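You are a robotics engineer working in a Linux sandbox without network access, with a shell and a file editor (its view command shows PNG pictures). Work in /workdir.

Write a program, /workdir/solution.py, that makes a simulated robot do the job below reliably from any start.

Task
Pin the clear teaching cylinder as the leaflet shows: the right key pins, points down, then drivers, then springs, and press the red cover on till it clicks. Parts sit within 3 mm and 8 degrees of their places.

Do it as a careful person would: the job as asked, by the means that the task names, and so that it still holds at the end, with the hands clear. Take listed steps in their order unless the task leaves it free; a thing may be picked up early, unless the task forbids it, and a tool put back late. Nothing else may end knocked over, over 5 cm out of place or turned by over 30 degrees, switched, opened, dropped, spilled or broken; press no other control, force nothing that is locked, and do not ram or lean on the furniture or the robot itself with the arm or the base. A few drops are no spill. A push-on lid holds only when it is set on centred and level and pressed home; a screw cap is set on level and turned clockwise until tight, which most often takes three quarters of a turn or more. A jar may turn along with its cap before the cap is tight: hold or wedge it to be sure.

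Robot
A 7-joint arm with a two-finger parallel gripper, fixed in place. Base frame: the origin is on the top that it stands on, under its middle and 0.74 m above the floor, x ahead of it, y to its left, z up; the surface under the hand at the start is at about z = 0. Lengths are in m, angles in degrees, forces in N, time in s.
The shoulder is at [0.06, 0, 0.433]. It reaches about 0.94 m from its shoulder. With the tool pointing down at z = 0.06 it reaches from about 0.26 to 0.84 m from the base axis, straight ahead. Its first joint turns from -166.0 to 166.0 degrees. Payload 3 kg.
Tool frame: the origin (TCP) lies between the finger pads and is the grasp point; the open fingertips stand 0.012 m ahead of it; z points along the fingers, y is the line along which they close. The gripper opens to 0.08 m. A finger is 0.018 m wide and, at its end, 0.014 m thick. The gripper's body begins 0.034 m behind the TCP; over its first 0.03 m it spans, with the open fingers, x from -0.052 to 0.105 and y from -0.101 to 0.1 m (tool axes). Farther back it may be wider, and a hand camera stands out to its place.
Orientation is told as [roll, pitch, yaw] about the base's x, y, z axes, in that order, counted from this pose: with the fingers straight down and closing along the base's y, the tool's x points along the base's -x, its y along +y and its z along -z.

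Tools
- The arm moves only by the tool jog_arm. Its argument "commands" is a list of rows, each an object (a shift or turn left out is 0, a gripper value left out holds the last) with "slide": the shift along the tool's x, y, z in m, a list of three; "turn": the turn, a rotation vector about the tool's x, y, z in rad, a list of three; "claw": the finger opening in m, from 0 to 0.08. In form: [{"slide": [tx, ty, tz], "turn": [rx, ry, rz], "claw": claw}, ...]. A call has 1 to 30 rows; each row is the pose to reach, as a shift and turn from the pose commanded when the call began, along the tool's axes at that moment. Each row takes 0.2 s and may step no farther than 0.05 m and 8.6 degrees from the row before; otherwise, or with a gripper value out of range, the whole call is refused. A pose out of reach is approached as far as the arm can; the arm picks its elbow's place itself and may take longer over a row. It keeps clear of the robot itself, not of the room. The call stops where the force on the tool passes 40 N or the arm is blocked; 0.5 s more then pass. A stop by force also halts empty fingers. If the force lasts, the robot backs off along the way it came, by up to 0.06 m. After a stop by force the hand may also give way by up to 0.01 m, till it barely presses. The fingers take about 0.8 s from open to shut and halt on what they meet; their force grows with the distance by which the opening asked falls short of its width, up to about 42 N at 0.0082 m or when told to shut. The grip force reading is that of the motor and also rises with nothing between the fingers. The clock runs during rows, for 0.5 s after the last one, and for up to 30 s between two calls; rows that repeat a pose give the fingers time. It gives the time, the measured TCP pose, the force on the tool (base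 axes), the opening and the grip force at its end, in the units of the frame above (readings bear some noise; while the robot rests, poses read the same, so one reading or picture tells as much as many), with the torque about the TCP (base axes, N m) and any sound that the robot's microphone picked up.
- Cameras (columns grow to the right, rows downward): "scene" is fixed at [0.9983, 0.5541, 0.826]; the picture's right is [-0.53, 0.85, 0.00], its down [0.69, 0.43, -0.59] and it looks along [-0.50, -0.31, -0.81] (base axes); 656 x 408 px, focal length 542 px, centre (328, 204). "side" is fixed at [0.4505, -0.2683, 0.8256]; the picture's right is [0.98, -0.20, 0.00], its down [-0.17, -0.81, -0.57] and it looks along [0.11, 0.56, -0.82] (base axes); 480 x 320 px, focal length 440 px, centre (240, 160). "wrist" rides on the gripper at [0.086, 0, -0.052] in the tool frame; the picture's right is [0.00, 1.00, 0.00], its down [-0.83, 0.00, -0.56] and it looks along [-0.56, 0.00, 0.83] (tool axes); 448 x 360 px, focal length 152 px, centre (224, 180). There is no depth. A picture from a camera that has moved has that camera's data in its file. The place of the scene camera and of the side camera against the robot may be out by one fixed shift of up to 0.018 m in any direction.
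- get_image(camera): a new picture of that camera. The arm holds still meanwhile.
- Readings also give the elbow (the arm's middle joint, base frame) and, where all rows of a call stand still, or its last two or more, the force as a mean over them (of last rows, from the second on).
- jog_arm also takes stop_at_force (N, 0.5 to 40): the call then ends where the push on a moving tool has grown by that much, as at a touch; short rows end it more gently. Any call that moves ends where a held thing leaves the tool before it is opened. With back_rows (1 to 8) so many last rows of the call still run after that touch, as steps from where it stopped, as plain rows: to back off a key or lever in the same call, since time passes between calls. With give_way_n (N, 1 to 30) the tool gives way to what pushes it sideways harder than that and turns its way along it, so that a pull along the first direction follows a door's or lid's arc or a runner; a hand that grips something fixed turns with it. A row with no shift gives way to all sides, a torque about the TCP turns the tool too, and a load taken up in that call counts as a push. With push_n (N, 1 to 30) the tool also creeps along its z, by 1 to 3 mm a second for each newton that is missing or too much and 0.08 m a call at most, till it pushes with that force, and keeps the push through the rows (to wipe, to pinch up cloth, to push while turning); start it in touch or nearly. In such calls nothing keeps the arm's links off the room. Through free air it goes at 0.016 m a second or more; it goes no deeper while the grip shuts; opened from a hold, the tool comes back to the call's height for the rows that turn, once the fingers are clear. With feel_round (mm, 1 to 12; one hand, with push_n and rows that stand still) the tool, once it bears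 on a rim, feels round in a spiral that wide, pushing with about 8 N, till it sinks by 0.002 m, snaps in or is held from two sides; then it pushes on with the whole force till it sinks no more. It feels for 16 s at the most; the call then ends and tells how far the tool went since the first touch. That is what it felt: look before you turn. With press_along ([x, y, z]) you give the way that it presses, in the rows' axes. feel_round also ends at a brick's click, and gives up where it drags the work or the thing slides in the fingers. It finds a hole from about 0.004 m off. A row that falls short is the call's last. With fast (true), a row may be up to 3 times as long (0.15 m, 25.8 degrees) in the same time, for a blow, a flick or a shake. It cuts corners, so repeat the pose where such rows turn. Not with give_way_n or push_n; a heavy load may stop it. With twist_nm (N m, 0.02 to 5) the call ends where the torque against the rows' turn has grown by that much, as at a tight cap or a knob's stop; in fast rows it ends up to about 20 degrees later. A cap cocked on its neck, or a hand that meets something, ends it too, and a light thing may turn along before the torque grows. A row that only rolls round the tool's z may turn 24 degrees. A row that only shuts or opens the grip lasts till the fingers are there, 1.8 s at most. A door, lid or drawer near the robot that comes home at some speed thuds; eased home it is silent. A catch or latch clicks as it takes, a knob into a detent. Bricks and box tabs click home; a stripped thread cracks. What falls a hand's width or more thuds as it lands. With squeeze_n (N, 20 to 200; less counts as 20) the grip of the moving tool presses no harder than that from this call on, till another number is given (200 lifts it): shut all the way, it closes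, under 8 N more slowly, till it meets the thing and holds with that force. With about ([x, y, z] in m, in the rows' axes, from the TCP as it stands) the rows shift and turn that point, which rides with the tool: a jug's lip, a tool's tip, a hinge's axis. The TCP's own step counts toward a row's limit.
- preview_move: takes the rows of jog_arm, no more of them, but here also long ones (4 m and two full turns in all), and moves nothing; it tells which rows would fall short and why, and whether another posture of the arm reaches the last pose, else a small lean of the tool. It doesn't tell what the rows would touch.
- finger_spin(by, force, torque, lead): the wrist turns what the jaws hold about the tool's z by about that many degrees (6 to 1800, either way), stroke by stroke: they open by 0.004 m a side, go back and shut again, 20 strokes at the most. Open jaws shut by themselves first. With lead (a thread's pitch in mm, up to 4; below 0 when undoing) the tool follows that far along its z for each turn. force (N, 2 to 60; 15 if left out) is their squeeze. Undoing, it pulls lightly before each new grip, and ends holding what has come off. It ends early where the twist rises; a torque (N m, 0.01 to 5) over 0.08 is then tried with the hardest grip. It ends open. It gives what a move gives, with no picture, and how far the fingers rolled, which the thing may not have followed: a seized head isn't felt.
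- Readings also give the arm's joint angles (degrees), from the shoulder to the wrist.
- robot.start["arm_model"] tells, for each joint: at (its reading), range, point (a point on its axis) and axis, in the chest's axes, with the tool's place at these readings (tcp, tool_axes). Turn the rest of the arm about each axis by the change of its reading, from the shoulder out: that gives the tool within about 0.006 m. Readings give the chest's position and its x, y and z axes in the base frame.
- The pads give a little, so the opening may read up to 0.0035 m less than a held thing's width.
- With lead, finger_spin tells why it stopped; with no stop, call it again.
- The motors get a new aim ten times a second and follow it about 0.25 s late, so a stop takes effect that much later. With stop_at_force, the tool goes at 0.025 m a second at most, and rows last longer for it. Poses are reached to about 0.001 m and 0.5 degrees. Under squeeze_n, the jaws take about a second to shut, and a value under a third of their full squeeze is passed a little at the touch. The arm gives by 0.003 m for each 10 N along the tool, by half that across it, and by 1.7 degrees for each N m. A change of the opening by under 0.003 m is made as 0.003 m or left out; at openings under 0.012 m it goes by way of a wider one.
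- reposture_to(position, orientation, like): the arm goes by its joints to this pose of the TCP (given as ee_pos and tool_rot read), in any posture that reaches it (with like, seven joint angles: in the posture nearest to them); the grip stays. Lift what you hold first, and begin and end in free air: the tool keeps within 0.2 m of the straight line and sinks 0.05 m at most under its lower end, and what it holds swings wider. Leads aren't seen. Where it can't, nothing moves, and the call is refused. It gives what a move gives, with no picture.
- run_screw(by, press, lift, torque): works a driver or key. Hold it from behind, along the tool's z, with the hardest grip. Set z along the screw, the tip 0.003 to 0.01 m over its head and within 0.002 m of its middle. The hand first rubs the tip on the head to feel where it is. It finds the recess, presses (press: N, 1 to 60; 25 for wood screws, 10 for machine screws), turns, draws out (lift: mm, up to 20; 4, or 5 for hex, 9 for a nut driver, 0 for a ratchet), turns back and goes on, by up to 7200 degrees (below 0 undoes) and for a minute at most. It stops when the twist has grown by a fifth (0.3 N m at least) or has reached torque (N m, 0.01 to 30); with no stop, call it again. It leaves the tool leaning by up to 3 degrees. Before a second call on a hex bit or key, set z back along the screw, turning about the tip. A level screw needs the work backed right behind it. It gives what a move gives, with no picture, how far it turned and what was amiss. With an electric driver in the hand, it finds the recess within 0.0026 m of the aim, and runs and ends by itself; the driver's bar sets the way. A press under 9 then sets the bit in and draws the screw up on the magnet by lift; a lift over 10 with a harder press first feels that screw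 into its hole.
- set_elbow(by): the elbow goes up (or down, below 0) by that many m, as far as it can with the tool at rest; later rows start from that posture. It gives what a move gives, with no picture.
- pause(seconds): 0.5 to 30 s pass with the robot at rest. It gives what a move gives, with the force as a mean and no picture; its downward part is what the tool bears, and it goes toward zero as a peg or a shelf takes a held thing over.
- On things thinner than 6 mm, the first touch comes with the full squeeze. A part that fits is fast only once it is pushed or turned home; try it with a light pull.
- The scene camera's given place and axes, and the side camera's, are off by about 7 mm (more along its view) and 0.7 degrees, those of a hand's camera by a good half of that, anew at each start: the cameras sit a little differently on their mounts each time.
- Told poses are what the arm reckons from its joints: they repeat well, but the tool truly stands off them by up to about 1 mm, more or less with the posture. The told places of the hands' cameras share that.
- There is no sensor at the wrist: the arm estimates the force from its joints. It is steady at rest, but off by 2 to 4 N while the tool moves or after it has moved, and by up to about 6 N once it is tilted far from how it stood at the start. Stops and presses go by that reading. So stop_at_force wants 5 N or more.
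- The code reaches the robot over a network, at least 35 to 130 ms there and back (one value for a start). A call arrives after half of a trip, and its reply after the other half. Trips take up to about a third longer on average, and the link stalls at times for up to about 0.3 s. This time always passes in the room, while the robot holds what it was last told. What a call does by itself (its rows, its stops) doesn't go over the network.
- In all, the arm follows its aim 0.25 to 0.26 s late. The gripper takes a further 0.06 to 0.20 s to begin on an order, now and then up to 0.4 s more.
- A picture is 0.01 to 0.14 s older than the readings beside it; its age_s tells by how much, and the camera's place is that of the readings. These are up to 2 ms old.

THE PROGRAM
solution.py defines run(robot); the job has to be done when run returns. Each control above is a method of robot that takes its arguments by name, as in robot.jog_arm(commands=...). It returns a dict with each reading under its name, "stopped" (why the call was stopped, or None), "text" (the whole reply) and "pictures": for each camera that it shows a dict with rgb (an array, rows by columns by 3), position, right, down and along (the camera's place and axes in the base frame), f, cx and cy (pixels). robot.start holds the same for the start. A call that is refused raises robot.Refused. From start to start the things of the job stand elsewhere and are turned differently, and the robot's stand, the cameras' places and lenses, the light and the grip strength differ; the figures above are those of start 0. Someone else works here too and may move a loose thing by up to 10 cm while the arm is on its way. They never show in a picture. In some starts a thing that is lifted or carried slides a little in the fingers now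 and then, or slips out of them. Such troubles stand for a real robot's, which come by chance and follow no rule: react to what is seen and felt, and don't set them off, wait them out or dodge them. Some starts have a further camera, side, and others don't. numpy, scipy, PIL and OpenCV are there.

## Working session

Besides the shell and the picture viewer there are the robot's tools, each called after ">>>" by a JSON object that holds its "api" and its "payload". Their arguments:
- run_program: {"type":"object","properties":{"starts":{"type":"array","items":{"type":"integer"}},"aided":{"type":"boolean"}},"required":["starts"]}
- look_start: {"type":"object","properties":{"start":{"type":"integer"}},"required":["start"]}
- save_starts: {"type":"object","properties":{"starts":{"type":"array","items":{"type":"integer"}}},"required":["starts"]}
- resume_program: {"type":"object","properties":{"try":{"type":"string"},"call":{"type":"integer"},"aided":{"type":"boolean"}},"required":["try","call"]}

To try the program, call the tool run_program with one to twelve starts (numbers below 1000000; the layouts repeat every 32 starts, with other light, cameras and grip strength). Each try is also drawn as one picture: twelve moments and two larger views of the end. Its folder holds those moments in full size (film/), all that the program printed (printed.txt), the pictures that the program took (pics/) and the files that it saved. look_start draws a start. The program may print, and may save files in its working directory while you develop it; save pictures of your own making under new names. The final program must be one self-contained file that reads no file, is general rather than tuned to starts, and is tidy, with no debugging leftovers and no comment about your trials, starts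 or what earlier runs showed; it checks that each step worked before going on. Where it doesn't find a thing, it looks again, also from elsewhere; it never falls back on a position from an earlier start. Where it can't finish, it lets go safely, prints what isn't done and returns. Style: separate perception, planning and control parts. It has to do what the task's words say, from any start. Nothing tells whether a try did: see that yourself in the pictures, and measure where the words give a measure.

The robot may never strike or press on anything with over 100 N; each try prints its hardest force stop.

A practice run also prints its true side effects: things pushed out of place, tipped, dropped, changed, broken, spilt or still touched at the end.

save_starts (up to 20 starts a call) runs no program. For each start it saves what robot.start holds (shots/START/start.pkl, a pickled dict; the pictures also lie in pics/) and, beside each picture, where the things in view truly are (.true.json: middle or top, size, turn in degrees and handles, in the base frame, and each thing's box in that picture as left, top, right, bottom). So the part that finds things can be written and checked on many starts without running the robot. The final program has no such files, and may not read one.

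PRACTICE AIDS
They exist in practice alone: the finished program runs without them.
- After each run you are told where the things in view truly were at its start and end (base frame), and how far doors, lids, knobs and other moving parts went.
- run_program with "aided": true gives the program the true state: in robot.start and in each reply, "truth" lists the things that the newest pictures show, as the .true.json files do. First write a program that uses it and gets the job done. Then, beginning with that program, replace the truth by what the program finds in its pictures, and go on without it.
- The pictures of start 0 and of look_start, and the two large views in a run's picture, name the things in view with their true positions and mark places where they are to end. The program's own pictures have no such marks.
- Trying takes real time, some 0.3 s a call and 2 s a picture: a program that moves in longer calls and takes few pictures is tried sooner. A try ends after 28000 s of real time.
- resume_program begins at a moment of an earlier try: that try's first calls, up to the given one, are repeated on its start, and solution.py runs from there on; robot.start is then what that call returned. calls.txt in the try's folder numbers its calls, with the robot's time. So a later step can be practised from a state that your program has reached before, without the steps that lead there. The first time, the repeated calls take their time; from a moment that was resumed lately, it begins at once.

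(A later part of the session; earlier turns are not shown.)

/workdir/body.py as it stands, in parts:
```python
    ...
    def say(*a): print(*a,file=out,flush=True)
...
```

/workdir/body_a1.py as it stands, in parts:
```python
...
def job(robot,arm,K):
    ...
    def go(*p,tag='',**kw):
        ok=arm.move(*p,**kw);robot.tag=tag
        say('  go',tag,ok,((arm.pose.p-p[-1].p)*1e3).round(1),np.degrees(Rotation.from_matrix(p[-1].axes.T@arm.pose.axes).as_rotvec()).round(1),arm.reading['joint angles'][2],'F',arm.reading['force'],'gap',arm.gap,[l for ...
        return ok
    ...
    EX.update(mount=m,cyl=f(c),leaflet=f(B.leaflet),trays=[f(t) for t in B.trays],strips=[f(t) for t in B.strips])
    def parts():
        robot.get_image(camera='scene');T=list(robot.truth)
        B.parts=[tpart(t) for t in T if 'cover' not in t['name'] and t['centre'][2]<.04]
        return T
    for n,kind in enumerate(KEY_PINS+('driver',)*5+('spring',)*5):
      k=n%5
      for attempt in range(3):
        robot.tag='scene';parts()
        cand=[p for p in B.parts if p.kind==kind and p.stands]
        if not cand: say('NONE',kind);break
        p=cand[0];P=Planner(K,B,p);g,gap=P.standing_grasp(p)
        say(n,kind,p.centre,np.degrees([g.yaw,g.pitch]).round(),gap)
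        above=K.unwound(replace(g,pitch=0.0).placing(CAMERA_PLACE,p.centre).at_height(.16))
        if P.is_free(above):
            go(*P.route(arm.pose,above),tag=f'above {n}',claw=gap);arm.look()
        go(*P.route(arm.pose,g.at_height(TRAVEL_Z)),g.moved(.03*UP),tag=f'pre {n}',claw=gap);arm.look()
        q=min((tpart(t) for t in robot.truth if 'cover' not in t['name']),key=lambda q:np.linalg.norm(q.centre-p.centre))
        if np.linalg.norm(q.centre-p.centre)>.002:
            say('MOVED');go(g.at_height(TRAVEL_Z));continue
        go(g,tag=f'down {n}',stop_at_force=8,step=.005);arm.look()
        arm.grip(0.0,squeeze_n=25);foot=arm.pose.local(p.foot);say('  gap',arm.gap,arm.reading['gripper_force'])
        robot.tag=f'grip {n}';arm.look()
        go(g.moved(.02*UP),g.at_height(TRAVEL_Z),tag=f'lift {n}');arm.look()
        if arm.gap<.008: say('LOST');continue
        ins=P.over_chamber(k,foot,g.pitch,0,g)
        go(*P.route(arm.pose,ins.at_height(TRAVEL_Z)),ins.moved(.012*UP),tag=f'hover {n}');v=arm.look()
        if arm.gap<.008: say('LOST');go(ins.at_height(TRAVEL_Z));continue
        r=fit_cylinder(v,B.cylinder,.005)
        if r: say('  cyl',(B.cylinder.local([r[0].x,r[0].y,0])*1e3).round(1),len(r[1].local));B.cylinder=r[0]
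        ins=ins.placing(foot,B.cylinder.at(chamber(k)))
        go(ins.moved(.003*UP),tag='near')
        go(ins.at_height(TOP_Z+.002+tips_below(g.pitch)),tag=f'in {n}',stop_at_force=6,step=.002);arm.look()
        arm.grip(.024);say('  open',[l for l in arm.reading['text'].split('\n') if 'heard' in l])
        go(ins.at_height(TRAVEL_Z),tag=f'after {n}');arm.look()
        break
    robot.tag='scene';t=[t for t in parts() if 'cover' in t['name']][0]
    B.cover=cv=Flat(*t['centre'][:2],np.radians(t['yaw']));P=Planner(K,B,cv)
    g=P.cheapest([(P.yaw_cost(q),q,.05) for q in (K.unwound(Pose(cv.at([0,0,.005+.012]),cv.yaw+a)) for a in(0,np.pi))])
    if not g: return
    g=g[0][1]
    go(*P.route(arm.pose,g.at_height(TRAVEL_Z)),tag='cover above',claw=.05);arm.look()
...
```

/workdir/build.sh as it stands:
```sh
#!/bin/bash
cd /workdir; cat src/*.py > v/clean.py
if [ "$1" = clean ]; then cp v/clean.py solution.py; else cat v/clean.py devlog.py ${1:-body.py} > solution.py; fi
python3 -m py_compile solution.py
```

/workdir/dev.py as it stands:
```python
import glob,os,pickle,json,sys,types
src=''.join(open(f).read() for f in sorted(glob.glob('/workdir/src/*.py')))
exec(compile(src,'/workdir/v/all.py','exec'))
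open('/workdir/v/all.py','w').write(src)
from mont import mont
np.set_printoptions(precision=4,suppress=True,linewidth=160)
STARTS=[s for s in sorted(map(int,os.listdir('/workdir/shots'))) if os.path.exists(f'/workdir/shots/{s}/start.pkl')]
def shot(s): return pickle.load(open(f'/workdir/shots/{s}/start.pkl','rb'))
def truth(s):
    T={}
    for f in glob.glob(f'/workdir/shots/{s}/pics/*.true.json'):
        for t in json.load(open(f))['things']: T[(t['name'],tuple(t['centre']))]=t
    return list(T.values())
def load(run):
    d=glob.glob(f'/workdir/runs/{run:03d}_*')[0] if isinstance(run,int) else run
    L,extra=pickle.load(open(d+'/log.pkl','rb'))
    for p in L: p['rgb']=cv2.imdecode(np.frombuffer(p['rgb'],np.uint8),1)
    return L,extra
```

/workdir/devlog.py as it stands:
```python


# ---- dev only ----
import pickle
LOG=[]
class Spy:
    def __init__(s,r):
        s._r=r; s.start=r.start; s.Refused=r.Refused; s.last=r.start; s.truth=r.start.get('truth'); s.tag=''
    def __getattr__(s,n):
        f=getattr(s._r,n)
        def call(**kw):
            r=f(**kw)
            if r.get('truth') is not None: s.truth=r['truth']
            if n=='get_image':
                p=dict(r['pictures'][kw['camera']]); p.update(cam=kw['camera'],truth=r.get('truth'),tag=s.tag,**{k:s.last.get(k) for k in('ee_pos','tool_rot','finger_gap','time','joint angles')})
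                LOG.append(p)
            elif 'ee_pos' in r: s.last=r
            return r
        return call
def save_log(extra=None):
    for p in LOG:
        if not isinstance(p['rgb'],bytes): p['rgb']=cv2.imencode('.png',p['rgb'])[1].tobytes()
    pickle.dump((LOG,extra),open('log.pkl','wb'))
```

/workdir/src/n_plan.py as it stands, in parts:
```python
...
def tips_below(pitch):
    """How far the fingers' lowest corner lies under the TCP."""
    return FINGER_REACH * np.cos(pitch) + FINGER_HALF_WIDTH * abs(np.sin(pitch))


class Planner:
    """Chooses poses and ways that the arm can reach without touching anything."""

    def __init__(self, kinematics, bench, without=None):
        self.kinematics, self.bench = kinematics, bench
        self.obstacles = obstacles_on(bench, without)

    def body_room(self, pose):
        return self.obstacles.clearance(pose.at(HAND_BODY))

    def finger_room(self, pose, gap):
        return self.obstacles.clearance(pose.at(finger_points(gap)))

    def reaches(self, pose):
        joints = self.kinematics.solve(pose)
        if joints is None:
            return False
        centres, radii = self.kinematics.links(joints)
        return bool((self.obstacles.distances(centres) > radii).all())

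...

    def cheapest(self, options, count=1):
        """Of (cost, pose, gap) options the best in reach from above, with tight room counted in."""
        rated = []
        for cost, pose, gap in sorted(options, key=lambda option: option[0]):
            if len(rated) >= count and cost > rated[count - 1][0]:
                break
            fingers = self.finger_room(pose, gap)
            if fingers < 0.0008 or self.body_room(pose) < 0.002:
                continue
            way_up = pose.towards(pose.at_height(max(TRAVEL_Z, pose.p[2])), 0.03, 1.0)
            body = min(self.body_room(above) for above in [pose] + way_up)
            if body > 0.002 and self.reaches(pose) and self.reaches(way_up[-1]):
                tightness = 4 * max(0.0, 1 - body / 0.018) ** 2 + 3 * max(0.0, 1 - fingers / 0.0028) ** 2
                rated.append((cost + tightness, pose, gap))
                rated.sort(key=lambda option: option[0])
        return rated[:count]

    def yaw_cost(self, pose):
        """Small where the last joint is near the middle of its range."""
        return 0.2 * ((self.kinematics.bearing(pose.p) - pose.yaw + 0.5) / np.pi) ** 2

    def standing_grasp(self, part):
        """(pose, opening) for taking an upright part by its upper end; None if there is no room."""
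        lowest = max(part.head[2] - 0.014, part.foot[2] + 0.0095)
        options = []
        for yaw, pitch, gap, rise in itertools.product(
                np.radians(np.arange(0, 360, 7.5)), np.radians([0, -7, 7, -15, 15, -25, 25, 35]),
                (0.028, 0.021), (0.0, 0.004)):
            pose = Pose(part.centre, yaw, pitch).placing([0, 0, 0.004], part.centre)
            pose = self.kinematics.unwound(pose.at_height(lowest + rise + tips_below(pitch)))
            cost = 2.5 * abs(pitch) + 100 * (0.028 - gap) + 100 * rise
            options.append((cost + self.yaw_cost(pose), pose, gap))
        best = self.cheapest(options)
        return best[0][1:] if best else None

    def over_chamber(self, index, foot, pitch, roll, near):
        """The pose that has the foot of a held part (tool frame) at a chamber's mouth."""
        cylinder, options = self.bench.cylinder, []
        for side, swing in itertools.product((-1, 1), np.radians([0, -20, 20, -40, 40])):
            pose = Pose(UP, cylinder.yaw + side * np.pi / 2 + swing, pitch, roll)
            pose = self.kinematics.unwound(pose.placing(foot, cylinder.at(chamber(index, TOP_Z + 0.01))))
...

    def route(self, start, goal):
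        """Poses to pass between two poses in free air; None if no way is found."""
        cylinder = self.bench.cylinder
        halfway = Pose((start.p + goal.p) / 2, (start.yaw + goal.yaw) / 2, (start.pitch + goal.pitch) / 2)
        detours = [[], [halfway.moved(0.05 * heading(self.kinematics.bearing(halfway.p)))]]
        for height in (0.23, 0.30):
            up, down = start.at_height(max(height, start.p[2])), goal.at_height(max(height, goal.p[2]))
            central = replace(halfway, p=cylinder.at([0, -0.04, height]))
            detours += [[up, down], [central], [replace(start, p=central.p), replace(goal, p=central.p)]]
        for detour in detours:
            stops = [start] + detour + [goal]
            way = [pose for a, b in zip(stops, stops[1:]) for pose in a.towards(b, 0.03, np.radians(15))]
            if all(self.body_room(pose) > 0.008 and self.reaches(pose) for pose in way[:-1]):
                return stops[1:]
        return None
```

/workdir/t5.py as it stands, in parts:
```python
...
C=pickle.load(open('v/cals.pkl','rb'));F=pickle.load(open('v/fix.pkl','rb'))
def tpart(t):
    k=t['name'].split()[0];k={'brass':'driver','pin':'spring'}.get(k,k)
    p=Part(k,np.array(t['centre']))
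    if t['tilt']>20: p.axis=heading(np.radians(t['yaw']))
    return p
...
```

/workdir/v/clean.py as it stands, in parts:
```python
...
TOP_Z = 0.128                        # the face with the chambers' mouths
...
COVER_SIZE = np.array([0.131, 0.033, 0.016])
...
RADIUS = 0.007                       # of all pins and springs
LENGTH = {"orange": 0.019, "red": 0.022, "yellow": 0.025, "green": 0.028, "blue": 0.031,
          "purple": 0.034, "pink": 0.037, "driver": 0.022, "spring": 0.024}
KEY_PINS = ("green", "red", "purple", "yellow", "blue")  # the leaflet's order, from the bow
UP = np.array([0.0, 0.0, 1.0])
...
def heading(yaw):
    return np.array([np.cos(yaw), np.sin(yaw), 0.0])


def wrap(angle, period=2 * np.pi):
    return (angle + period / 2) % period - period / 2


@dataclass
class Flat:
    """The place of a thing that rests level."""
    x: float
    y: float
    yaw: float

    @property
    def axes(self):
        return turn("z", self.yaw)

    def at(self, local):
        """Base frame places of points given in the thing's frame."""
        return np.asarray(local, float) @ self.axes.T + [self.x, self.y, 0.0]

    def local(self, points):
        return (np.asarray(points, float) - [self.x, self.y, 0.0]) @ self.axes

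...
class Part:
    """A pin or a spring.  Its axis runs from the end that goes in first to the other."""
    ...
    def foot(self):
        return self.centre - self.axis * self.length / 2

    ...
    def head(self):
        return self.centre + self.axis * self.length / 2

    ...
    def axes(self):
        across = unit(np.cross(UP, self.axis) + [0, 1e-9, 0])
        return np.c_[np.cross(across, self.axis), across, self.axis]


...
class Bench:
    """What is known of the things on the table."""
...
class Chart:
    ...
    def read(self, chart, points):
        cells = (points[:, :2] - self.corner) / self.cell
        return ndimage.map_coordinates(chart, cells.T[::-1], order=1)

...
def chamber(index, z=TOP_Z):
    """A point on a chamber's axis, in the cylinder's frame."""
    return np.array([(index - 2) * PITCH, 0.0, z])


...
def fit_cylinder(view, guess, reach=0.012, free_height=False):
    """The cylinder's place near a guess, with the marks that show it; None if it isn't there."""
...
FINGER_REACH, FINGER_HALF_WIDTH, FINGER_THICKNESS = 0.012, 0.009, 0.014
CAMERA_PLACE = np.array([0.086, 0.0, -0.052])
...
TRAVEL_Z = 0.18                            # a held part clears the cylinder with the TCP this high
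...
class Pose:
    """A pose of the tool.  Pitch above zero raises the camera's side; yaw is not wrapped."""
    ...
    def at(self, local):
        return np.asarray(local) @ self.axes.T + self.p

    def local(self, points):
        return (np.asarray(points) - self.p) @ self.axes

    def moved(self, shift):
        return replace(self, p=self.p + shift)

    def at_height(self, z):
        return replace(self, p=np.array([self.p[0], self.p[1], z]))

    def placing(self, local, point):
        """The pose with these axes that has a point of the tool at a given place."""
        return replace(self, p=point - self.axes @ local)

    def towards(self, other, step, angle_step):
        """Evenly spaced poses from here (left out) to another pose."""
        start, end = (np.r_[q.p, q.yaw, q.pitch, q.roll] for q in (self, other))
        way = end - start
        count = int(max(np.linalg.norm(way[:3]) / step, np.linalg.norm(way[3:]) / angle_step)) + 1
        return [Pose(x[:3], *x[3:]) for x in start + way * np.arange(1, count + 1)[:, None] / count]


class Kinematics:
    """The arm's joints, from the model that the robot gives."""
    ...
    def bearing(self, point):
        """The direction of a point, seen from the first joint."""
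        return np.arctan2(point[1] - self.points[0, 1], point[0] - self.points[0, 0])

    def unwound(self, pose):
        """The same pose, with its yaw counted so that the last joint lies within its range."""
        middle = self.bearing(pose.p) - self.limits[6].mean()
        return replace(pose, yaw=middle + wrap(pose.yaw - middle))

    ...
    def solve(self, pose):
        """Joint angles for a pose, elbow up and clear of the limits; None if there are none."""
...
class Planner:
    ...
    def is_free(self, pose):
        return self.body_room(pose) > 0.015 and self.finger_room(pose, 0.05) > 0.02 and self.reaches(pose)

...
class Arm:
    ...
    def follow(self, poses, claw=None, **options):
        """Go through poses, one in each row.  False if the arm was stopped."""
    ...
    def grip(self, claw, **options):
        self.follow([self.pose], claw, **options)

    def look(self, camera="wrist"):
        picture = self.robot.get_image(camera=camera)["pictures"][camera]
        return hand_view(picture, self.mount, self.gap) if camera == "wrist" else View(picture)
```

```bash
cd /workdir && python3 - <<'E'
s=open('src/n_plan.py').read()
a=s.index('    def cheapest');b=s.index('    def route')
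s=s[:a]+'''    def cheapest(self, options, count=1):
        """The best of the options that are in reach from above, with tight room counted in."""
        rated = []
        for option in sorted(options, key=lambda o: o.cost):
            if len(rated) >= count and option.cost > rated[count - 1].cost:
                break
            pose = option.pose
            fingers = self.finger_room(pose, option.gap)
            if fingers < 0.0008 or self.body_room(pose) < 0.002:
                continue
            way_up = pose.towards(pose.at_height(max(TRAVEL_Z, pose.p[2])), 0.03, 1.0)
            body = min(self.body_room(above) for above in [pose] + way_up)
            if body > 0.002 and self.reaches(pose) and self.reaches(way_up[-1]):
                tightness = 4 * max(0.0, 1 - body / 0.018) ** 2 + 3 * max(0.0, 1 - fingers / 0.0028) ** 2
                rated = sorted(rated + [replace(option, cost=option.cost + tightness)], key=lambda o: o.cost)
        return rated[:count]

    def option(self, pose, gap, cost):
        """A pose as an option, dearer where the last joint is far from the middle of its range."""
        pose = self.kinematics.unwound(pose)
        return Option(pose, gap, cost + 0.2 * ((self.kinematics.bearing(pose.p) - pose.yaw + 0.5) / np.pi) ** 2)

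    def best(self, options):
        return next(iter(self.cheapest(options)), None)

    def standing_grasp(self, part):
        """How to take an upright part by its upper end; None if there is no room."""
        lowest = max(part.head[2] - 0.014, part.foot[2] + 0.0095)
        options = []
        for yaw, pitch, gap, rise in itertools.product(
                np.radians(np.arange(0, 360, 7.5)), np.radians([0, -7, 7, -15, 15, -25, 25, 35]),
                (0.028, 0.021), (0.0, 0.004)):
            pose = Pose(part.centre, yaw, pitch).placing([0, 0, 0.004], part.centre)
            options.append(self.option(pose.at_height(lowest + rise + tips_below(pitch)), gap,
                                       2.5 * abs(pitch) + 100 * (0.028 - gap) + 100 * rise))
        return self.best(options)

    def lying_grasp(self, part):
        """How to take a lying part at a slant, so that a quarter turn of the hand stands it up."""
        ends = [part] if part.kind in KEY_PINS else [part, replace(part, axis=-part.axis)]
        options = []
        for end, pitch, gap, stick_out in itertools.product(
                ends, np.radians([45, 37, 30, 22, -15, -22, -28]), (0.028, 0.021), (0.007, 0.005)):
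            toward_head = np.arctan2(end.axis[1], end.axis[0])
            upright = pitch - np.sign(pitch) * np.pi / 2
            stick_out += (end.length - LENGTH["driver"]) / 2
            point = end.foot + (tips_below(upright) + stick_out) * end.axis
            height = part.centre[2] - RADIUS + 0.002 + tips_below(pitch)
            pose = Pose(point, toward_head + (0.0 if pitch > 0 else np.pi), pitch).at_height(height)
            option = self.option(pose, gap, abs(upright) + 100 * (0.028 - gap) - 50 * stick_out)
            options.append(replace(option, part=end))
        return self.best(options)

    def cover_grasp(self):
        """How to take the cover by its long sides, leaning or off its middle if it lies far out."""
        cover, options = self.bench.cover, []
        for side, along, pitch, roll in itertools.product(
                (0, np.pi), (0, -0.018, 0.018, -0.036, 0.036, -0.05, 0.05),
                np.radians([0, -10, 10, -20, 20, 30]), np.radians([0, -5, 5, -10, 10])):
            gap = 0.046
            height = 0.004 + tips_below(pitch) + max(0.0, abs(np.sin(roll)) * (gap / 2 + FINGER_THICKNESS) - 0.002)
            pose = Pose(UP, cover.yaw + side, pitch, roll).placing([0, 0, 0.008], cover.at([along, 0, 0]))
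            options.append(self.option(pose.at_height(height), gap, 20 * abs(along) + 2 * abs(pitch) + 12 * abs(roll)))
        return self.best(options)

    def over_chamber(self, index, held, near):
        """The pose that stands a held part (in the tool's frame) upright on a chamber's mouth."""
        cylinder, options = self.bench.cylinder, []
        pitch = np.arctan2(held.axis[0], -held.axis[2])
        for side, swing in itertools.product((-1, 1), np.radians([0, -20, 20, -40, 40, -60, 60])):
            pose = Pose(UP, cylinder.yaw + side * np.pi / 2 + swing, pitch)
            option = self.option(pose.placing(held.foot, cylinder.at(chamber(index))), 0.024, abs(swing))
            options.append(replace(option, cost=option.cost + 0.1 * abs(option.pose.yaw - near.yaw)))
        best = self.best(options)
        return best and best.pose

'''+s[b:]
s=s.replace('''class Planner:''','''@dataclass
class Option:
    """A pose to work in, with the fingers' opening on the way there."""
    pose: Pose
    gap: float
    cost: float
    part: Part = None


class Planner:''')
open('src/n_plan.py','w').write(s)
E
cat > t7.py <<'E'
from t5 import *
def held(pose,p): return Part(p.kind,pose.local(p.centre),p.axis@pose.axes)
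for s,(d,m,c) in C.items():
    f=F[s];K=Kinematics(shot(s))
    B=Bench(Flat(*c),Flat(*f['leaflet']),[Flat(*t) for t in f['trays']],[Flat(*t) for t in f['strips']],Flat(*f['cover']),[tpart(t) for t in truth(s) if 'cover' not in t['name']])
    for p in B.parts:
        if not p.stands:
            p.axis=np.cross(p.axis,UP) if abs(p.axis@heading(c[2]))<.7 else p.axis
            P=Planner(K,B,p);g=P.lying_grasp(p)
            if g is None: print(s,'lying NONE');continue
            o=[]
            for k in (0,4):
                ins=P.over_chamber(k,held(g.pose,g.part),g.pose)
                r=ins and P.route(g.pose.at_height(TRAVEL_Z),ins.at_height(TRAVEL_Z))
                o.append(ins and (round(np.degrees(wrap(ins.yaw-c[2]))),round(np.degrees(ins.pitch)),round(P.body_room(ins)*1e3),r and len(r)))
            print(s,'lying',np.degrees([wrap(g.pose.yaw-c[2]),g.pose.pitch]).round(),g.gap,'b %.0f'%(P.body_room(g.pose)*1e3),o)
for s in STARTS:
    K=Kinematics(shot(s));t=[t for t in truth(s) if 'cover' in t['name']][0]
    B=Bench(Flat(0,1.5,0),cover=Flat(*t['centre'][:2],np.radians(t['yaw'])));P=Planner(K,B,B.cover);g=P.cover_grasp()
    print(s,'cover r %.3f'%np.hypot(B.cover.x-.06,B.cover.y),g and (np.degrees([g.pose.pitch,g.pose.roll]).round(),(B.cover.local(g.pose.p)*1e3).round(),np.degrees(K.solve(g.pose)[3]).round()))
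E
python3 t7.py
```

```text
10 lying NONE
13 lying [162. -15.] 0.028 b 22 [(-90, 75, 25, 1), (-90, 75, 25, 1)]
14 lying [-14.  30.] 0.021 b 16 [(90, -60, 25, 1), (90, -60, 25, 1)]
16 lying [-178.  -22.] 0.028 b 4 [(-90, 68, 25, 1), (90, 68, 23, 1)]
20 lying [-3. 22.] 0.021 b 23 [(-90, -68, 21, 1), (-90, -68, 25, 1)]
38 lying [ 9. 22.] 0.028 b 23 [(90, -68, 25, 1), (90, -68, 25, 1)]
0 cover r 0.778 (array([-10.,   0.]), array([-1.,  0., 17.]), np.float64(42.0))
1 cover r 0.832 (array([-20.,   0.]), array([21.,  0., 18.]), np.float64(51.0))
2 cover r 0.770 (array([0., 0.]), array([ 0.,  0., 16.]), np.float64(41.0))
3 cover r 0.784 (array([20.,  0.]), array([ 3.,  0., 18.]), np.float64(44.0))
4 cover r 0.809 (array([-20.,   0.]), array([ 3., -0., 18.]), np.float64(54.0))
5 cover r 0.819 None
7 cover r 0.775 (array([-10.,   0.]), array([-1.,  0., 17.]), np.float64(59.0))
8 cover r 0.784 (array([-10.,   0.]), array([-1.,  0., 17.]), np.float64(48.0))
9 cover r 0.828 (array([-20.,   0.]), array([-39.,  -0.,  18.]), np.float64(43.0))
10 cover r 0.726 (array([0., 0.]), array([ 0.,  0., 16.]), np.float64(69.0))
11 cover r 0.794 (array([  0., -10.]), array([ 0.,  1., 20.]), np.float64(49.0))
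12 cover r 0.765 (array([0., 0.]), array([ 0.,  0., 16.]), np.float64(47.0))
13 cover r 0.816 (array([-20.,   0.]), array([-3.,  0., 18.]), np.float64(46.0))
14 cover r 0.744 (array([0., 0.]), array([ 0.,  0., 16.]), np.float64(60.0))
15 cover r 0.743 (array([0., 0.]), array([ 0.,  0., 16.]), np.float64(61.0))
16 cover r 0.791 (array([20.,  0.]), array([ 3., -0., 18.]), np.float64(44.0))
17 cover r 0.407 (array([0., 0.]), array([ 0.,  0., 16.]), np.float64(143.0))
18 cover r 0.768 (array([0., 0.]), array([ 0.,  0., 16.]), np.float64(44.0))
19 cover r 0.782 (array([-10.,   0.]), array([-1., -0., 17.]), np.float64(55.0))
20 cover r 0.368 (array([0., 0.]), array([ 0.,  0., 16.]), np.float64(149.0))
21 cover r 0.830 None
38 cover r 0.724 (array([0., 0.]), array([ 0.,  0., 16.]), np.float64(70.0))
```

```bash
cd /workdir && cat > t8.py <<'E'
from t5 import *
for s in (5,21,9,1,11):
    K=Kinematics(shot(s));t=[t for t in truth(s) if 'cover' in t['name']][0]
    cv=Flat(*t['centre'][:2],np.radians(t['yaw']));b=K.bearing(cv.at([0,0,0]))
    print(s,'angle to radial',np.degrees(wrap(cv.yaw-b,np.pi)).round(),[np.hypot(*(cv.at([a,0,0])[:2]-[.06,0])).round(3) for a in(-.055,0,.055)])
print(np.degrees(K.limits))
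def rmax(yaw,pitch,roll,z=.018):
    lo,hi=.7,.95
    for _ in range(10):
        m=(lo+hi)/2
        if K.solve(K.unwound(Pose(np.array([.06+m,0,z]),yaw,pitch,roll))) is None: hi=m
        else: lo=m
    return lo
for sk in (0,20,40,60,90,120,140,160,180):
    print(sk,[' '.join('%.3f'%max(rmax(np.radians(sk),np.radians(p),np.radians(r*q)) for q in(-1,1)) for r in(0,10)) for p in ((0,-15,-28) if sk<=90 else (15,30,42))])
s=10;d,m,c=C[s];f=F[s];K=Kinematics(shot(s))
B=Bench(Flat(*c),Flat(*f['leaflet']),[Flat(*t) for t in f['trays']],[Flat(*t) for t in f['strips']],Flat(*f['cover']),[tpart(t) for t in truth(s) if 'cover' not in t['name']])
p=[p for p in B.parts if not p.stands][0];print(B.cylinder.local(p.centre),np.degrees(wrap(np.arctan2(p.axis[1],p.axis[0])-c[2])),B.leaflet.local(p.centre),[st.local(p.centre) for st in B.strips])
E
python3 t8.py
```

```text
5 angle to radial -82.0 [np.float64(0.829), np.float64(0.819), np.float64(0.813)]
21 angle to radial 79.0 [np.float64(0.821), np.float64(0.83), np.float64(0.842)]
9 angle to radial 47.0 [np.float64(0.792), np.float64(0.828), np.float64(0.867)]
1 angle to radial -3.0 [np.float64(0.887), np.float64(0.832), np.float64(0.777)]
11 angle to radial 87.0 [np.float64(0.793), np.float64(0.794), np.float64(0.798)]
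[[-164.  164.]
 [ -99.   99.]
 [-164.  164.]
 [   6.  174.]
 [-164.  164.]
 [ -33.  179.]
 [-209.  119.]]
0 ['0.774 0.773', '0.815 0.813', '0.837 0.836']
20 ['0.774 0.783', '0.813 0.820', '0.834 0.839']
40 ['0.774 0.792', '0.805 0.821', '0.823 0.836']
60 ['0.774 0.799', '0.794 0.817', '0.804 0.825']
90 ['0.774 0.803', '0.771 0.800', '0.762 0.792']
120 ['0.794 0.816', '0.805 0.826', '0.808 0.828']
140 ['0.805 0.821', '0.825 0.838', '0.833 0.843']
160 ['0.812 0.820', '0.836 0.841', '0.844 0.844']
180 ['0.815 0.813', '0.840 0.838', '0.845 0.844']
[0.1683 0.1176 0.007 ] 147.88546938605816 [ 0.1907 -0.1085  0.007 ] [array([ 0.1205, -0.3929,  0.007 ]), array([ 0.1228, -0.0343,  0.007 ])]
```

```bash
cd /workdir && python3 - <<'E'
s=open('src/n_plan.py').read()
a=s.index('    def cover_grasp');b=s.index('    def over_chamber')
s=s[:a]+'''    def cover_grasp(self, askew=False):
        """How to take the cover by its long sides; askew, the hand reaches farther out."""
        cover, options = self.bench.cover, []
        skews = np.radians([-45, -35, -25, -15, 0, 15, 25, 35, 45] if askew else [0])
        for side, skew, along, pitch, roll in itertools.product(
                (0, np.pi), skews, (0, -0.018, 0.018, -0.035, 0.035, -0.047, 0.047),
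                np.radians([0, -20, 20, 32] if askew else [0, -10, 10, -20, 20, 30]),
                np.radians([-8, 0, 8] if askew else [0])):
            gap = min(0.08, (COVER_SIZE[1] + 0.02 * abs(np.sin(skew))) / np.cos(skew) + 0.013)
            height = max(0.004, 0.002 + abs(np.sin(roll)) * (gap / 2 + FINGER_THICKNESS)) + tips_below(pitch)
            pose = Pose(UP, cover.yaw + side + skew, pitch, roll).placing([0, 0, 0.008], cover.at([along, 0, 0]))
            cost = 20 * abs(along) + 2 * abs(pitch) + 10 * abs(roll) + 4 * abs(skew)
            options.append(self.option(pose.at_height(height), gap, cost))
        return self.best(options)

'''+s[b:]
open('src/n_plan.py','w').write(s)
E
sed -i 's/p.axis=heading(np.radians(t\[.yaw.\]))/p.axis=heading(np.radians(t["yaw"]+90))/' t5.py; sed -i '/p.axis=np.cross/d; s/g=P.cover_grasp()/g=P.cover_grasp() or P.cover_grasp(True)/; s/np.degrees(\[g.pose.pitch,g.pose.roll\])/np.degrees([g.pose.pitch,g.pose.roll,wrap(g.pose.yaw-B.cover.yaw,np.pi)])/' t7.py; time python3 t7.py | grep -E "lying|^(5|21|11|9) "
```

```text
10 lying [58. 30.] 0.028 b 15 [(90, -60, 25, 1), (90, -60, 25, 1)]
13 lying [162. -15.] 0.028 b 22 [(-90, 75, 25, 1), (-90, 75, 25, 1)]
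14 lying [76. 22.] 0.028 b 20 [(90, -68, 25, 1), (90, -68, 25, 1)]
16 lying [-178.  -22.] 0.028 b 4 [(-90, 68, 25, 1), (90, 68, 23, 1)]
20 lying [-93.  37.] 0.028 b 21 [(-90, -53, 25, 1), (-90, -53, 25, 1)]
38 lying [ 9. 22.] 0.028 b 23 [(90, -68, 25, 1), (90, -68, 25, 1)]
5 cover r 0.819 (array([32., -8., 15.]), array([ 4.,  2., 23.]), np.float64(38.0))
9 cover r 0.828 (array([-20.,   0.,   0.]), array([-38.,  -0.,  18.]), np.float64(43.0))
11 cover r 0.794 (array([ 0., -8.,  0.]), array([-0.,  1., 19.]), np.float64(44.0))
21 cover r 0.830 (array([ 32.,   8., -25.]), array([-3.,  3., 23.]), np.float64(41.0))
real	0m15.813s
user	0m15.866s
sys	0m0.070s
```

```bash
cd /workdir && python3 - <<'E'
s=open('body_a1.py').read()
s=s.replace("np.radians(t['yaw']))\n    return p","np.radians(t['yaw']+90))\n    return p")
a=s.index('    def parts():')
s=s[:a]+'''    def parts():
        robot.tag='scene';robot.get_image(camera='scene');T=list(robot.truth)
        B.parts=[tpart(t) for t in T if 'cover' not in t['name'] and -.01<t['centre'][2]<.04]
        return T
    heard=lambda:[l for l in arm.reading['text'].split('\\n') if 'heard' in l]
    for n,kind in enumerate(KEY_PINS+('driver',)*5+('spring',)*5):
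      k=n%5
      for attempt in range(3):
        parts()
        cand=[p for p in B.parts if p.kind==kind]
        if not cand: say('NONE',kind);break
        p=min(cand,key=lambda p:p.stands);P=Planner(K,B,p);o=P.standing_grasp(p) if p.stands else P.lying_grasp(p)
        if o is None: say('NOGRASP');break
        g,gap=o.pose,o.gap;p=o.part or p
        say(n,kind,p.centre,p.stands,np.degrees([g.yaw,g.pitch]).round(),gap)
        for z in(.16,.19):
          above=K.unwound(replace(g,pitch=0.0).placing(CAMERA_PLACE,p.centre).at_height(z))
          if P.is_free(above):
            go(*(P.route(arm.pose,above) or [above]),tag=f'above {n}',claw=gap);arm.look();break
        go(*(P.route(arm.pose,g.at_height(TRAVEL_Z)) or [g.at_height(TRAVEL_Z)]),g.moved(.03*UP),tag=f'pre {n}',claw=gap);arm.look()
        q=min((tpart(t) for t in robot.truth if 'cover' not in t['name']),key=lambda q:np.linalg.norm(q.centre-p.centre))
        if np.linalg.norm(q.centre-p.centre)>.002:
            say('MOVED',q);go(g.at_height(TRAVEL_Z));continue
        go(g,tag=f'down {n}',stop_at_force=8,step=.005)
        arm.grip(0.0,squeeze_n=25 if p.stands else 35);held=Part(kind,arm.pose.local(p.centre),p.axis@arm.pose.axes);say('  gap',arm.gap,arm.reading['gripper_force'])
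        if not p.stands: robot.tag=f'grip {n}';arm.look()
        go(g.moved(.02*UP),g.at_height(TRAVEL_Z),tag=f'lift {n}')
        if arm.gap<.008: say('LOST',arm.reading['text']);arm.look();continue
        ins=P.over_chamber(k,held,g)
        go(*(P.route(arm.pose,ins.at_height(TRAVEL_Z)) or [ins.at_height(TRAVEL_Z)]),ins.moved(.012*UP),tag=f'hover {n}');v=arm.look()
        if arm.gap<.008: say('LOST',arm.reading['text']);go(arm.pose.at_height(TRAVEL_Z));continue
        say('  true in hand',[(arm.pose.local(t['centre'])-held.centre).round(4)*1e3 for t in robot.truth if t['centre'][2]>.135])
        r=fit_cylinder(v,B.cylinder,.005) if ins.pitch>-.6 else None
        if r: say('  cyl',(B.cylinder.local([r[0].x,r[0].y,0])*1e3).round(1),len(r[1].local));B.cylinder=r[0]
        ins=ins.placing(held.foot,B.cylinder.at(chamber(k)))
        go(ins.moved(.003*UP),tag='near')
        zz=TOP_Z+tips_below(ins.pitch)
        if not go(ins.at_height(zz+.0015),tag=f'in {n}',stop_at_force=5,step=.0015):
            t0=arm.reading['time'];arm.follow([arm.pose]*3,push_n=6,feel_round=4,press_along=(arm.pose.axes.T@-UP).tolist())
            say('  feel',((arm.pose.p-ins.at_height(zz).p)@ins.axes*1e3).round(1),round(arm.reading['time']-t0,1),arm.reading['stopped'])
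        arm.look()
        arm.grip(.021);say('  open',heard());robot.tag=f'open {n}';arm.look()
        go(ins.at_height(TRAVEL_Z),tag=f'after {n}');arm.look()
        break
    def cover():
        t=[t for t in parts() if 'cover' in t['name']][0];say(t)
        B.cover=Flat(*t['centre'][:2],np.radians(t['yaw']));return Planner(K,B,B.cover)
    for attempt in range(3):
        P=cover();o=P.cover_grasp();far=o is None;o=o or P.cover_grasp(True);g=o.pose
        go(*P.route(arm.pose,g.at_height(.14)),tag='cover above',claw=o.gap);arm.look()
        go(g.moved(.04*UP),tag='cover pre');arm.look()
        go(g,stop_at_force=8,step=.005);arm.grip(0,squeeze_n=25);say(arm.gap);robot.tag='cover grip';arm.look()
        if not far: break
        go(g.moved(-.055*heading(K.bearing(g.p))),tag='cover drag',step=.01);arm.look();arm.grip(o.gap);go(arm.pose.at_height(.15))
    top=arm.pose.local(B.cover.at([0,0,0]))
    go(g.at_height(TRAVEL_Z),tag='cover lift');arm.look()
    hs=[K.unwound(Pose(UP,B.cylinder.yaw+a,g.pitch).placing(top,B.cylinder.at([0,0,TOP_Z]))) for a in(0,np.pi)]
    h=min((h for h in hs if P.reaches(h)),key=lambda q:abs(q.yaw-g.yaw))
    go(*P.route(arm.pose,h.moved(.03*UP)),h.moved(.012*UP),tag='cover hover');arm.look();cover()
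    go(h.moved(-.016*UP),tag='cover down',stop_at_force=6,step=.0015);say(arm.pose.p-h.p);arm.look();cover()
    arm.grip(.046);go(h.at_height(.2),tag='cover set');arm.look();cover()
    arm.grip(0.0);pr=Pose(B.cylinder.at([0,0,.165]),h.yaw)
    go(pr,tag='cover over')
    for F in (6,15,25,35):
        go(pr.at_height(.125),tag='cover push',stop_at_force=F,step=.001);say(arm.reading['text']);cover()
        go(pr)
    go(h.at_height(.2),tag='end');arm.look();cover()
'''
open('body.py','w').write(s)
E
./build.sh
```

```text
(no output)
```

>>> {"api": "run_program", "payload": {"starts": [0,16,21,20], "aided": true}}

```text
start 0: the program ran to its end; ended at 416 s after 323 calls; force stops 0; side effects: none; picture: runs/011_start0/film.png
truly, at the start (base frame, m): green key pin middle [0.558, 0.313, 0.018], turned 45.0 degrees; brass driver pin middle [0.33, 0.094, 0.015], turned 20.0 degrees; pin spring middle [0.684, 0.303, 0.012], turned 45.0 degrees; red key pin middle [0.496, 0.251, 0.015], turned 45.0 degrees; brass driver pin middle [0.316, 0.133, 0.015], turned 20.0 degrees; pin spring middle [0.637, 0.242, 0.012], turned 179.0 degrees; purple key pin middle [0.53, 0.118, 0.017], turned 90.0 degrees; brass driver pin middle [0.302, 0.173, 0.015], turned 20.0 degrees; pin spring middle [0.594, 0.425, 0.016], turned 42.0 degrees; yellow key pin middle [0.527, 0.282, 0.017], turned 45.0 degrees; brass driver pin middle [0.288, 0.212, 0.015], turned 20.0 degrees; pin spring middle [0.563, 0.393, 0.012], turned -92.0 degrees; blue key pin middle [0.562, 0.153, 0.016], turned -22.0 degrees; brass driver pin middle [0.273, 0.252, 0.015], turned 20.0 degrees; pin spring middle [0.485, 0.511, 0.012], turned -103.0 degrees; red spring cover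 middle [0.629, 0.53, 0.008], turned 116.0 degrees
truly, at the end (base frame, m): green key pin middle [0.416, 0.324, 0.067], turned 45.0 degrees; brass driver pin middle [0.416, 0.324, 0.092], turned 100.0 degrees; pin spring middle [0.416, 0.324, 0.115], turned 125.0 degrees; red key pin middle [0.431, 0.339, 0.07], turned 53.0 degrees; brass driver pin middle [0.431, 0.339, 0.092], turned 112.0 degrees; pin spring middle [0.431, 0.339, 0.115], turned -145.0 degrees; purple key pin middle [0.446, 0.353, 0.064], turned -180.0 degrees; brass driver pin middle [0.446, 0.354, 0.092], turned 80.0 degrees; pin spring middle [0.446, 0.353, 0.115], turned 111.0 degrees; yellow key pin middle [0.46, 0.368, 0.069], turned 52.0 degrees; brass driver pin middle [0.46, 0.368, 0.092], turned 102.0 degrees; pin spring middle [0.46, 0.368, 0.115], turned -2.0 degrees; blue key pin middle [0.475, 0.383, 0.066], turned 69.0 degrees; brass driver pin middle [0.476, 0.383, 0.092], turned 102.0 degrees; pin spring middle [0.476, 0.383, 0.115], turned -21.0 degrees; red spring cover middle [0.449, 0.357, 0.132], turned 45.0 degrees

start 16: the program ran to its end; ended at 397 s after 316 calls; force stops 1, the hardest at 40 N; side effects: none; picture: runs/011_start16/film.png
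truly, at the start (base frame, m): green key pin middle [0.632, 0.267, 0.018], turned 46.0 degrees; brass driver pin middle [0.471, 0.039, 0.015], turned 48.0 degrees; pin spring middle [0.669, 0.122, 0.012], turned -54.0 degrees; red key pin middle [0.572, 0.203, 0.015], turned 46.0 degrees; brass driver pin middle [0.44, 0.067, 0.015], turned 48.0 degrees; pin spring middle [0.696, 0.309, 0.016], turned 46.0 degrees; purple key pin middle [0.63, 0.108, 0.017], turned -99.0 degrees; brass driver pin middle [0.409, 0.095, 0.015], turned 48.0 degrees; pin spring middle [0.666, 0.338, 0.016], turned 46.0 degrees; yellow key pin middle [0.602, 0.235, 0.017], turned 46.0 degrees; brass driver pin middle [0.377, 0.123, 0.015], turned 48.0 degrees; pin spring middle [0.566, 0.439, 0.012], turned 55.0 degrees; blue key pin middle [0.497, 0.11, 0.016], turned -162.0 degrees; brass driver pin middle [0.344, 0.219, 0.011], turned -91.0 degrees; pin spring middle [0.565, 0.373, 0.007], turned -43.0 degrees; red spring cover middle [0.721, 0.435, 0.008], turned 151.0 degrees
truly, at the end (base frame, m): green key pin middle [0.486, 0.253, 0.067], turned 47.0 degrees; brass driver pin middle [0.486, 0.253, 0.092], turned 147.0 degrees; pin spring middle [0.501, 0.268, 0.115], turned 43.0 degrees; red key pin middle [0.501, 0.268, 0.07], turned 46.0 degrees; brass driver pin middle [0.5, 0.268, 0.092], turned 147.0 degrees; pin spring middle [0.515, 0.283, 0.115], turned 125.0 degrees; purple key pin middle [0.516, 0.282, 0.064], turned -2.0 degrees; brass driver pin middle [0.515, 0.282, 0.092], turned 140.0 degrees; pin spring middle [0.53, 0.297, 0.115], turned 120.0 degrees; yellow key pin middle [0.531, 0.297, 0.069], turned 50.0 degrees; brass driver pin middle [0.531, 0.298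, 0.092], turned 124.0 degrees; pin spring middle [0.545, 0.313, 0.115], turned 148.0 degrees; blue key pin middle [0.545, 0.312, 0.066], turned -102.0 degrees; brass driver pin middle [0.545, 0.313, 0.092], turned -96.0 degrees; pin spring middle [0.486, 0.253, 0.115], turned -31.0 degrees; red spring cover middle [0.516, 0.282, 0.129], turned -135.0 degrees

start 21: the program crashed; ended at 393 s after 288 calls; force stops 0; side effects: none; picture: runs/011_start21/film.png
truly, at the start (base frame, m): green key pin middle [0.605, 0.399, 0.014], turned 7.0 degrees; brass driver pin middle [0.459, 0.132, 0.015], turned 39.0 degrees; pin spring middle [0.692, 0.39, 0.016], turned 45.0 degrees; red key pin middle [0.534, 0.248, 0.015], turned 45.0 degrees; brass driver pin middle [0.432, 0.164, 0.015], turned 39.0 degrees; pin spring middle [0.663, 0.419, 0.016], turned 45.0 degrees; purple key pin middle [0.585, 0.228, 0.021], turned 45.0 degrees; brass driver pin middle [0.405, 0.196, 0.015], turned 39.0 degrees; pin spring middle [0.657, 0.466, 0.012], turned -29.0 degrees; yellow key pin middle [0.565, 0.279, 0.017], turned 45.0 degrees; brass driver pin middle [0.329, 0.382, 0.011], turned 125.0 degrees; pin spring middle [0.603, 0.479, 0.016], turned 45.0 degrees; blue key pin middle [0.554, 0.197, 0.02], turned 45.0 degrees; brass driver pin middle [0.292, 0.364, 0.011], turned -29.0 degrees; pin spring middle [0.466, 0.534, 0.012], turned -39.0 degrees; red spring cover middle [0.628, 0.605, 0.008], turned 126.0 degrees
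truly, at the end (base frame, m): green key pin middle [0.452, 0.36, 0.067], turned 8.0 degrees; brass driver pin middle [0.451, 0.36, 0.092], turned 106.0 degrees; pin spring middle [0.452, 0.36, 0.115], turned 124.0 degrees; red key pin middle [0.467, 0.375, 0.07], turned 94.0 degrees; brass driver pin middle [0.467, 0.375, 0.092], turned 123.0 degrees; pin spring middle [0.467, 0.375, 0.115], turned 121.0 degrees; purple key pin middle [0.481, 0.39, 0.064], turned 130.0 degrees; brass driver pin middle [0.481, 0.39, 0.092], turned 115.0 degrees; pin spring middle [0.482, 0.39, 0.115], turned 32.0 degrees; yellow key pin middle [0.496, 0.405, 0.069], turned 79.0 degrees; brass driver pin middle [0.497, 0.405, 0.092], turned 150.0 degrees; pin spring middle [0.497, 0.405, 0.115], turned -27.0 degrees; blue key pin middle [0.511, 0.42, 0.066], turned 124.0 degrees; brass driver pin middle [0.511, 0.419, 0.092], turned -14.0 degrees; pin spring middle [0.512, 0.42, 0.115], turned -48.0 degrees; red spring cover middle [0.628, 0.605, 0.008], turned 126.0 degrees
Traceback (most recent call last):
  File "solution.py", line 921, in run
    try: job(robot,arm,K)
         ~~~^^^^^^^^^^^^^
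  File "solution.py", line 1000, in job
    P=cover();o=P.cover_grasp();far=o is None;o=o or P.cover_grasp(True);g=o.pose
                                                                           ^^^^^^
AttributeError: 'NoneType' object has no attribute 'pose'

start 20: the program ran to its end; ended at 416 s after 332 calls; force stops 7, the hardest at 43 N; side effects: none; picture: runs/011_start20/film.png
truly, at the start (base frame, m): green key pin middle [0.483, 0.271, 0.018], turned -179.0 degrees; brass driver pin middle [0.731, 0.254, 0.015], turned 171.0 degrees; pin spring middle [0.365, 0.362, 0.007], turned 177.0 degrees; red key pin middle [0.571, 0.271, 0.015], turned -179.0 degrees; brass driver pin middle [0.725, 0.212, 0.015], turned 171.0 degrees; pin spring middle [0.267, 0.2, 0.012], turned 171.0 degrees; purple key pin middle [0.526, 0.36, 0.017], turned 99.0 degrees; brass driver pin middle [0.719, 0.17, 0.015], turned 171.0 degrees; pin spring middle [0.385, 0.23, 0.016], turned 180.0 degrees; yellow key pin middle [0.527, 0.271, 0.017], turned -179.0 degrees; brass driver pin middle [0.712, 0.129, 0.015], turned 171.0 degrees; pin spring middle [0.36, 0.061, 0.012], turned -108.0 degrees; blue key pin middle [0.689, 0.309, 0.016], turned -61.0 degrees; brass driver pin middle [0.706, 0.087, 0.015], turned 171.0 degrees; pin spring middle [0.466, 0.016, 0.012], turned 94.0 degrees; red spring cover middle [0.243, 0.319, 0.008], turned -113.0 degrees
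truly, at the end (base frame, m): green key pin middle [0.577, 0.165, 0.067], turned 179.0 degrees; brass driver pin middle [0.576, 0.164, 0.092], turned -124.0 degrees; pin spring middle [0.577, 0.165, 0.115], turned 78.0 degrees; red key pin middle [0.556, 0.164, 0.07], turned -20.0 degrees; brass driver pin middle [0.556, 0.164, 0.092], turned -164.0 degrees; pin spring middle [0.555, 0.164, 0.115], turned -138.0 degrees; purple key pin middle [0.535, 0.164, 0.064], turned 125.0 degrees; brass driver pin middle [0.535, 0.164, 0.092], turned -137.0 degrees; pin spring middle [0.535, 0.165, 0.115], turned 166.0 degrees; yellow key pin middle [0.514, 0.164, 0.069], turned -10.0 degrees; brass driver pin middle [0.514, 0.164, 0.092], turned 80.0 degrees; pin spring middle [0.514, 0.164, 0.115], turned -54.0 degrees; blue key pin middle [0.493, 0.165, 0.066], turned -25.0 degrees; brass driver pin middle [0.493, 0.164, 0.092], turned 166.0 degrees; pin spring middle [0.493, 0.164, 0.115], turned 157.0 degrees; red spring cover middle [0.554, 0.04, 0.008], turned -171.0 degrees
```

```bash
cd /workdir; for d in runs/011_*; do echo $d; grep -E "feel|heard|LOST|MOVED|NONE|NOGRASP|go down.*False| False \[.*\] 0.0" $d/out.txt | cut -c1-150; done
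```

```text
runs/011_start0
  feel [ 0.5  0.6 -0.1] 3.7 stopped in row 3: it sank and bears again, or is held from two sides; the commanded pose is now the measured one
  feel [ 0.5  0.4 -0.1] 2.8 stopped in row 3: it sank and bears again, or is held from two sides; the commanded pose is now the measured one
  feel [-0.5  1.6 -0.1] 4.4 stopped in row 3: it sank and bears again, or is held from two sides; the commanded pose is now the measured one
  feel [-0.3  0.7 -0.1] 3.6 stopped in row 3: it sank and bears again, or is held from two sides; the commanded pose is now the measured one
  feel [0.  1.5 0. ] 2.8 stopped in row 3: it sank and bears again, or is held from two sides; the commanded pose is now the measured one
  feel [-0.3  1.5 -0. ] 3.0 stopped in row 3: it sank and bears again, or is held from two sides; the commanded pose is now the measured one
  feel [-0.4  0.9  0. ] 3.0 stopped in row 3: it sank and bears again, or is held from two sides; the commanded pose is now the measured one
  feel [-0.3  2.   0. ] 5.1 stopped in row 3: it sank and bears again, or is held from two sides; the commanded pose is now the measured one
  feel [-0.2  1.  -0.1] 4.2 stopped in row 3: it sank and bears again, or is held from two sides; the commanded pose is now the measured one
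  feel [ 0.1  0.6 -0.1] 3.3 stopped in row 3: it sank and bears again, or is held from two sides; the commanded pose is now the measured one
  feel [-0.8  1.2  0.1] 4.9 stopped in row 3: it sank and bears again, or is held from two sides; the commanded pose is now the measured one
  feel [-0.5  0.4 -0.1] 2.8 stopped in row 3: it sank and bears again, or is held from two sides; the commanded pose is now the measured one
runs/011_start16
  feel [ 0.2 -0.7 -0.4] 4.4 stopped in row 3: the force on the tool passed its limit at 40 N (the readings are from after the stop); the commanded pos
  feel [ 1.3  0.6 -0.3] 3.0 stopped in row 3: it sank and bears again, or is held from two sides; the commanded pose is now the measured one
10 spring [0.565 0.373 0.007] False [227. -22.] 0.028
  feel [ 0.  -0.2 -1.1] 14.1 stopped in row 3: it sank and bears again, or is held from two sides; the commanded pose is now the measured one
  go cover push False [ 0.4  0.1 24.6] [-0.1  0.2 -0. ] 23.7 F [-1.2, 0.3, 4.8] gap 0.0 ['heard: snap'] stopped in row 26: the force on the tool chang
heard: snap
runs/011_start20
  feel [ 0.2 -1.5 -0.7] 2.7 stopped in row 3: the force on the tool passed its limit at 40 N (the readings are from after the stop); the commanded pos
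  feel [-1.   0.4 -0.4] 2.8 stopped in row 3: it sank and bears again, or is held from two sides; the commanded pose is now the measured one
  feel [-0.6  1.1 -0.6] 3.4 stopped in row 3: the force on the tool passed its limit at 40 N (the readings are from after the stop); the commanded pos
  feel [-0.5  0.2  0.1] 3.1 stopped in row 3: it sank and bears again, or is held from two sides; the commanded pose is now the measured one
  feel [-0.   1.4 -0.2] 3.3 stopped in row 3: the force on the tool passed its limit at 40 N (the readings are from after the stop); the commanded pos
  feel [-0.2  1.  -0.6] 2.4 stopped in row 3: the force on the tool passed its limit at 40 N (the readings are from after the stop); the commanded pos
  feel [ 0.1  1.1 -0.3] 2.9 stopped in row 3: it sank and bears again, or is held from two sides; the commanded pose is now the measured one
  feel [-0.9  1.2 -0.2] 2.9 stopped in row 3: it sank and bears again, or is held from two sides; the commanded pose is now the measured one
  feel [-0.1  1.3 -0.4] 3.0 stopped in row 3: it sank and bears again, or is held from two sides; the commanded pose is now the measured one
  feel [-1.1  1.3 -0.4] 4.3 stopped in row 3: it sank and bears again, or is held from two sides; the commanded pose is now the measured one
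10 spring [0.365 0.362 0.007] False [87. 37.] 0.028
MOVED Part(kind='spring', centre=array([0.44 , 0.364, 0.007]), axis=array([0.06975647, 0.99756405, 0.        ]))
10 spring [0.44  0.364 0.007] False [86. 37.] 0.028
  feel [-1.1  1.3 -0.6] 4.4 stopped in row 3: it sank and bears again, or is held from two sides; the commanded pose is now the measured one
  go down 14 False [0.7 0.3 8.9] [ 0.3  0.1 -0.2] -10.2 F [0.1, -0.4, -0.3] gap 0.0283 [] stopped in row 6: the force on the tool changed by as much a
  feel [ 0.2  1.7 -0.4] 4.4 stopped in row 3: it sank and bears again, or is held from two sides; the commanded pose is now the measured one
  go  True [ 0.1  0.2 -0.6] [ 0.3  0.2 -0.3] -42.3 F [0.1, -0.6, 0.3] gap 0.0 ['heard: thud'] None
runs/011_start21
  feel [-1.2  0.8 -0.4] 3.1 stopped in row 3: it sank and bears again, or is held from two sides; the commanded pose is now the measured one
  feel [ 1.3  1.1 -7.2] 6.3 stopped in row 3: it sank and bears again, or is held from two sides; the commanded pose is now the measured one
  feel [-1.2  0.9 -0.2] 3.1 stopped in row 3: it sank and bears again, or is held from two sides; the commanded pose is now the measured one
  feel [-0.3  0.4 -0.2] 4.1 stopped in row 3: it sank and bears again, or is held from two sides; the commanded pose is now the measured one
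  feel [-2.2 -0.3 -0.5] 3.9 stopped in row 3: it sank and bears again, or is held from two sides; the commanded pose is now the measured one
  feel [-1.6 -0.2 -0.4] 3.5 stopped in row 3: it sank and bears again, or is held from two sides; the commanded pose is now the measured one
  feel [-0.7 -0.3  0. ] 2.6 stopped in row 3: it sank and bears again, or is held from two sides; the commanded pose is now the measured one
MOVED Part(kind='driver', centre=array([0.292, 0.364, 0.011]), axis=array([0., 0., 1.]))
  feel [-1.2  0.1 -0.5] 11.0 stopped in row 3: it sank and bears again, or is held from two sides; the commanded pose is now the measured one
  feel [-1.   0.1 -0.3] 2.9 stopped in row 3: it sank and bears again, or is held from two sides; the commanded pose is now the measured one
  feel [-1.2  0.2 -0.5] 4.5 stopped in row 3: it sank and bears again, or is held from two sides; the commanded pose is now the measured one
  feel [-1.2  0.6 -0.3] 3.0 stopped in row 3: it sank and bears again, or is held from two sides; the commanded pose is now the measured one
  feel [-2.9  0.9 -0.2] 8.6 stopped in row 3: it sank and bears again, or is held from two sides; the commanded pose is now the measured one
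  feel [-2.2  0.4  0.1] 4.9 stopped in row 3: it sank and bears again, or is held from two sides; the commanded pose is now the measured one
```

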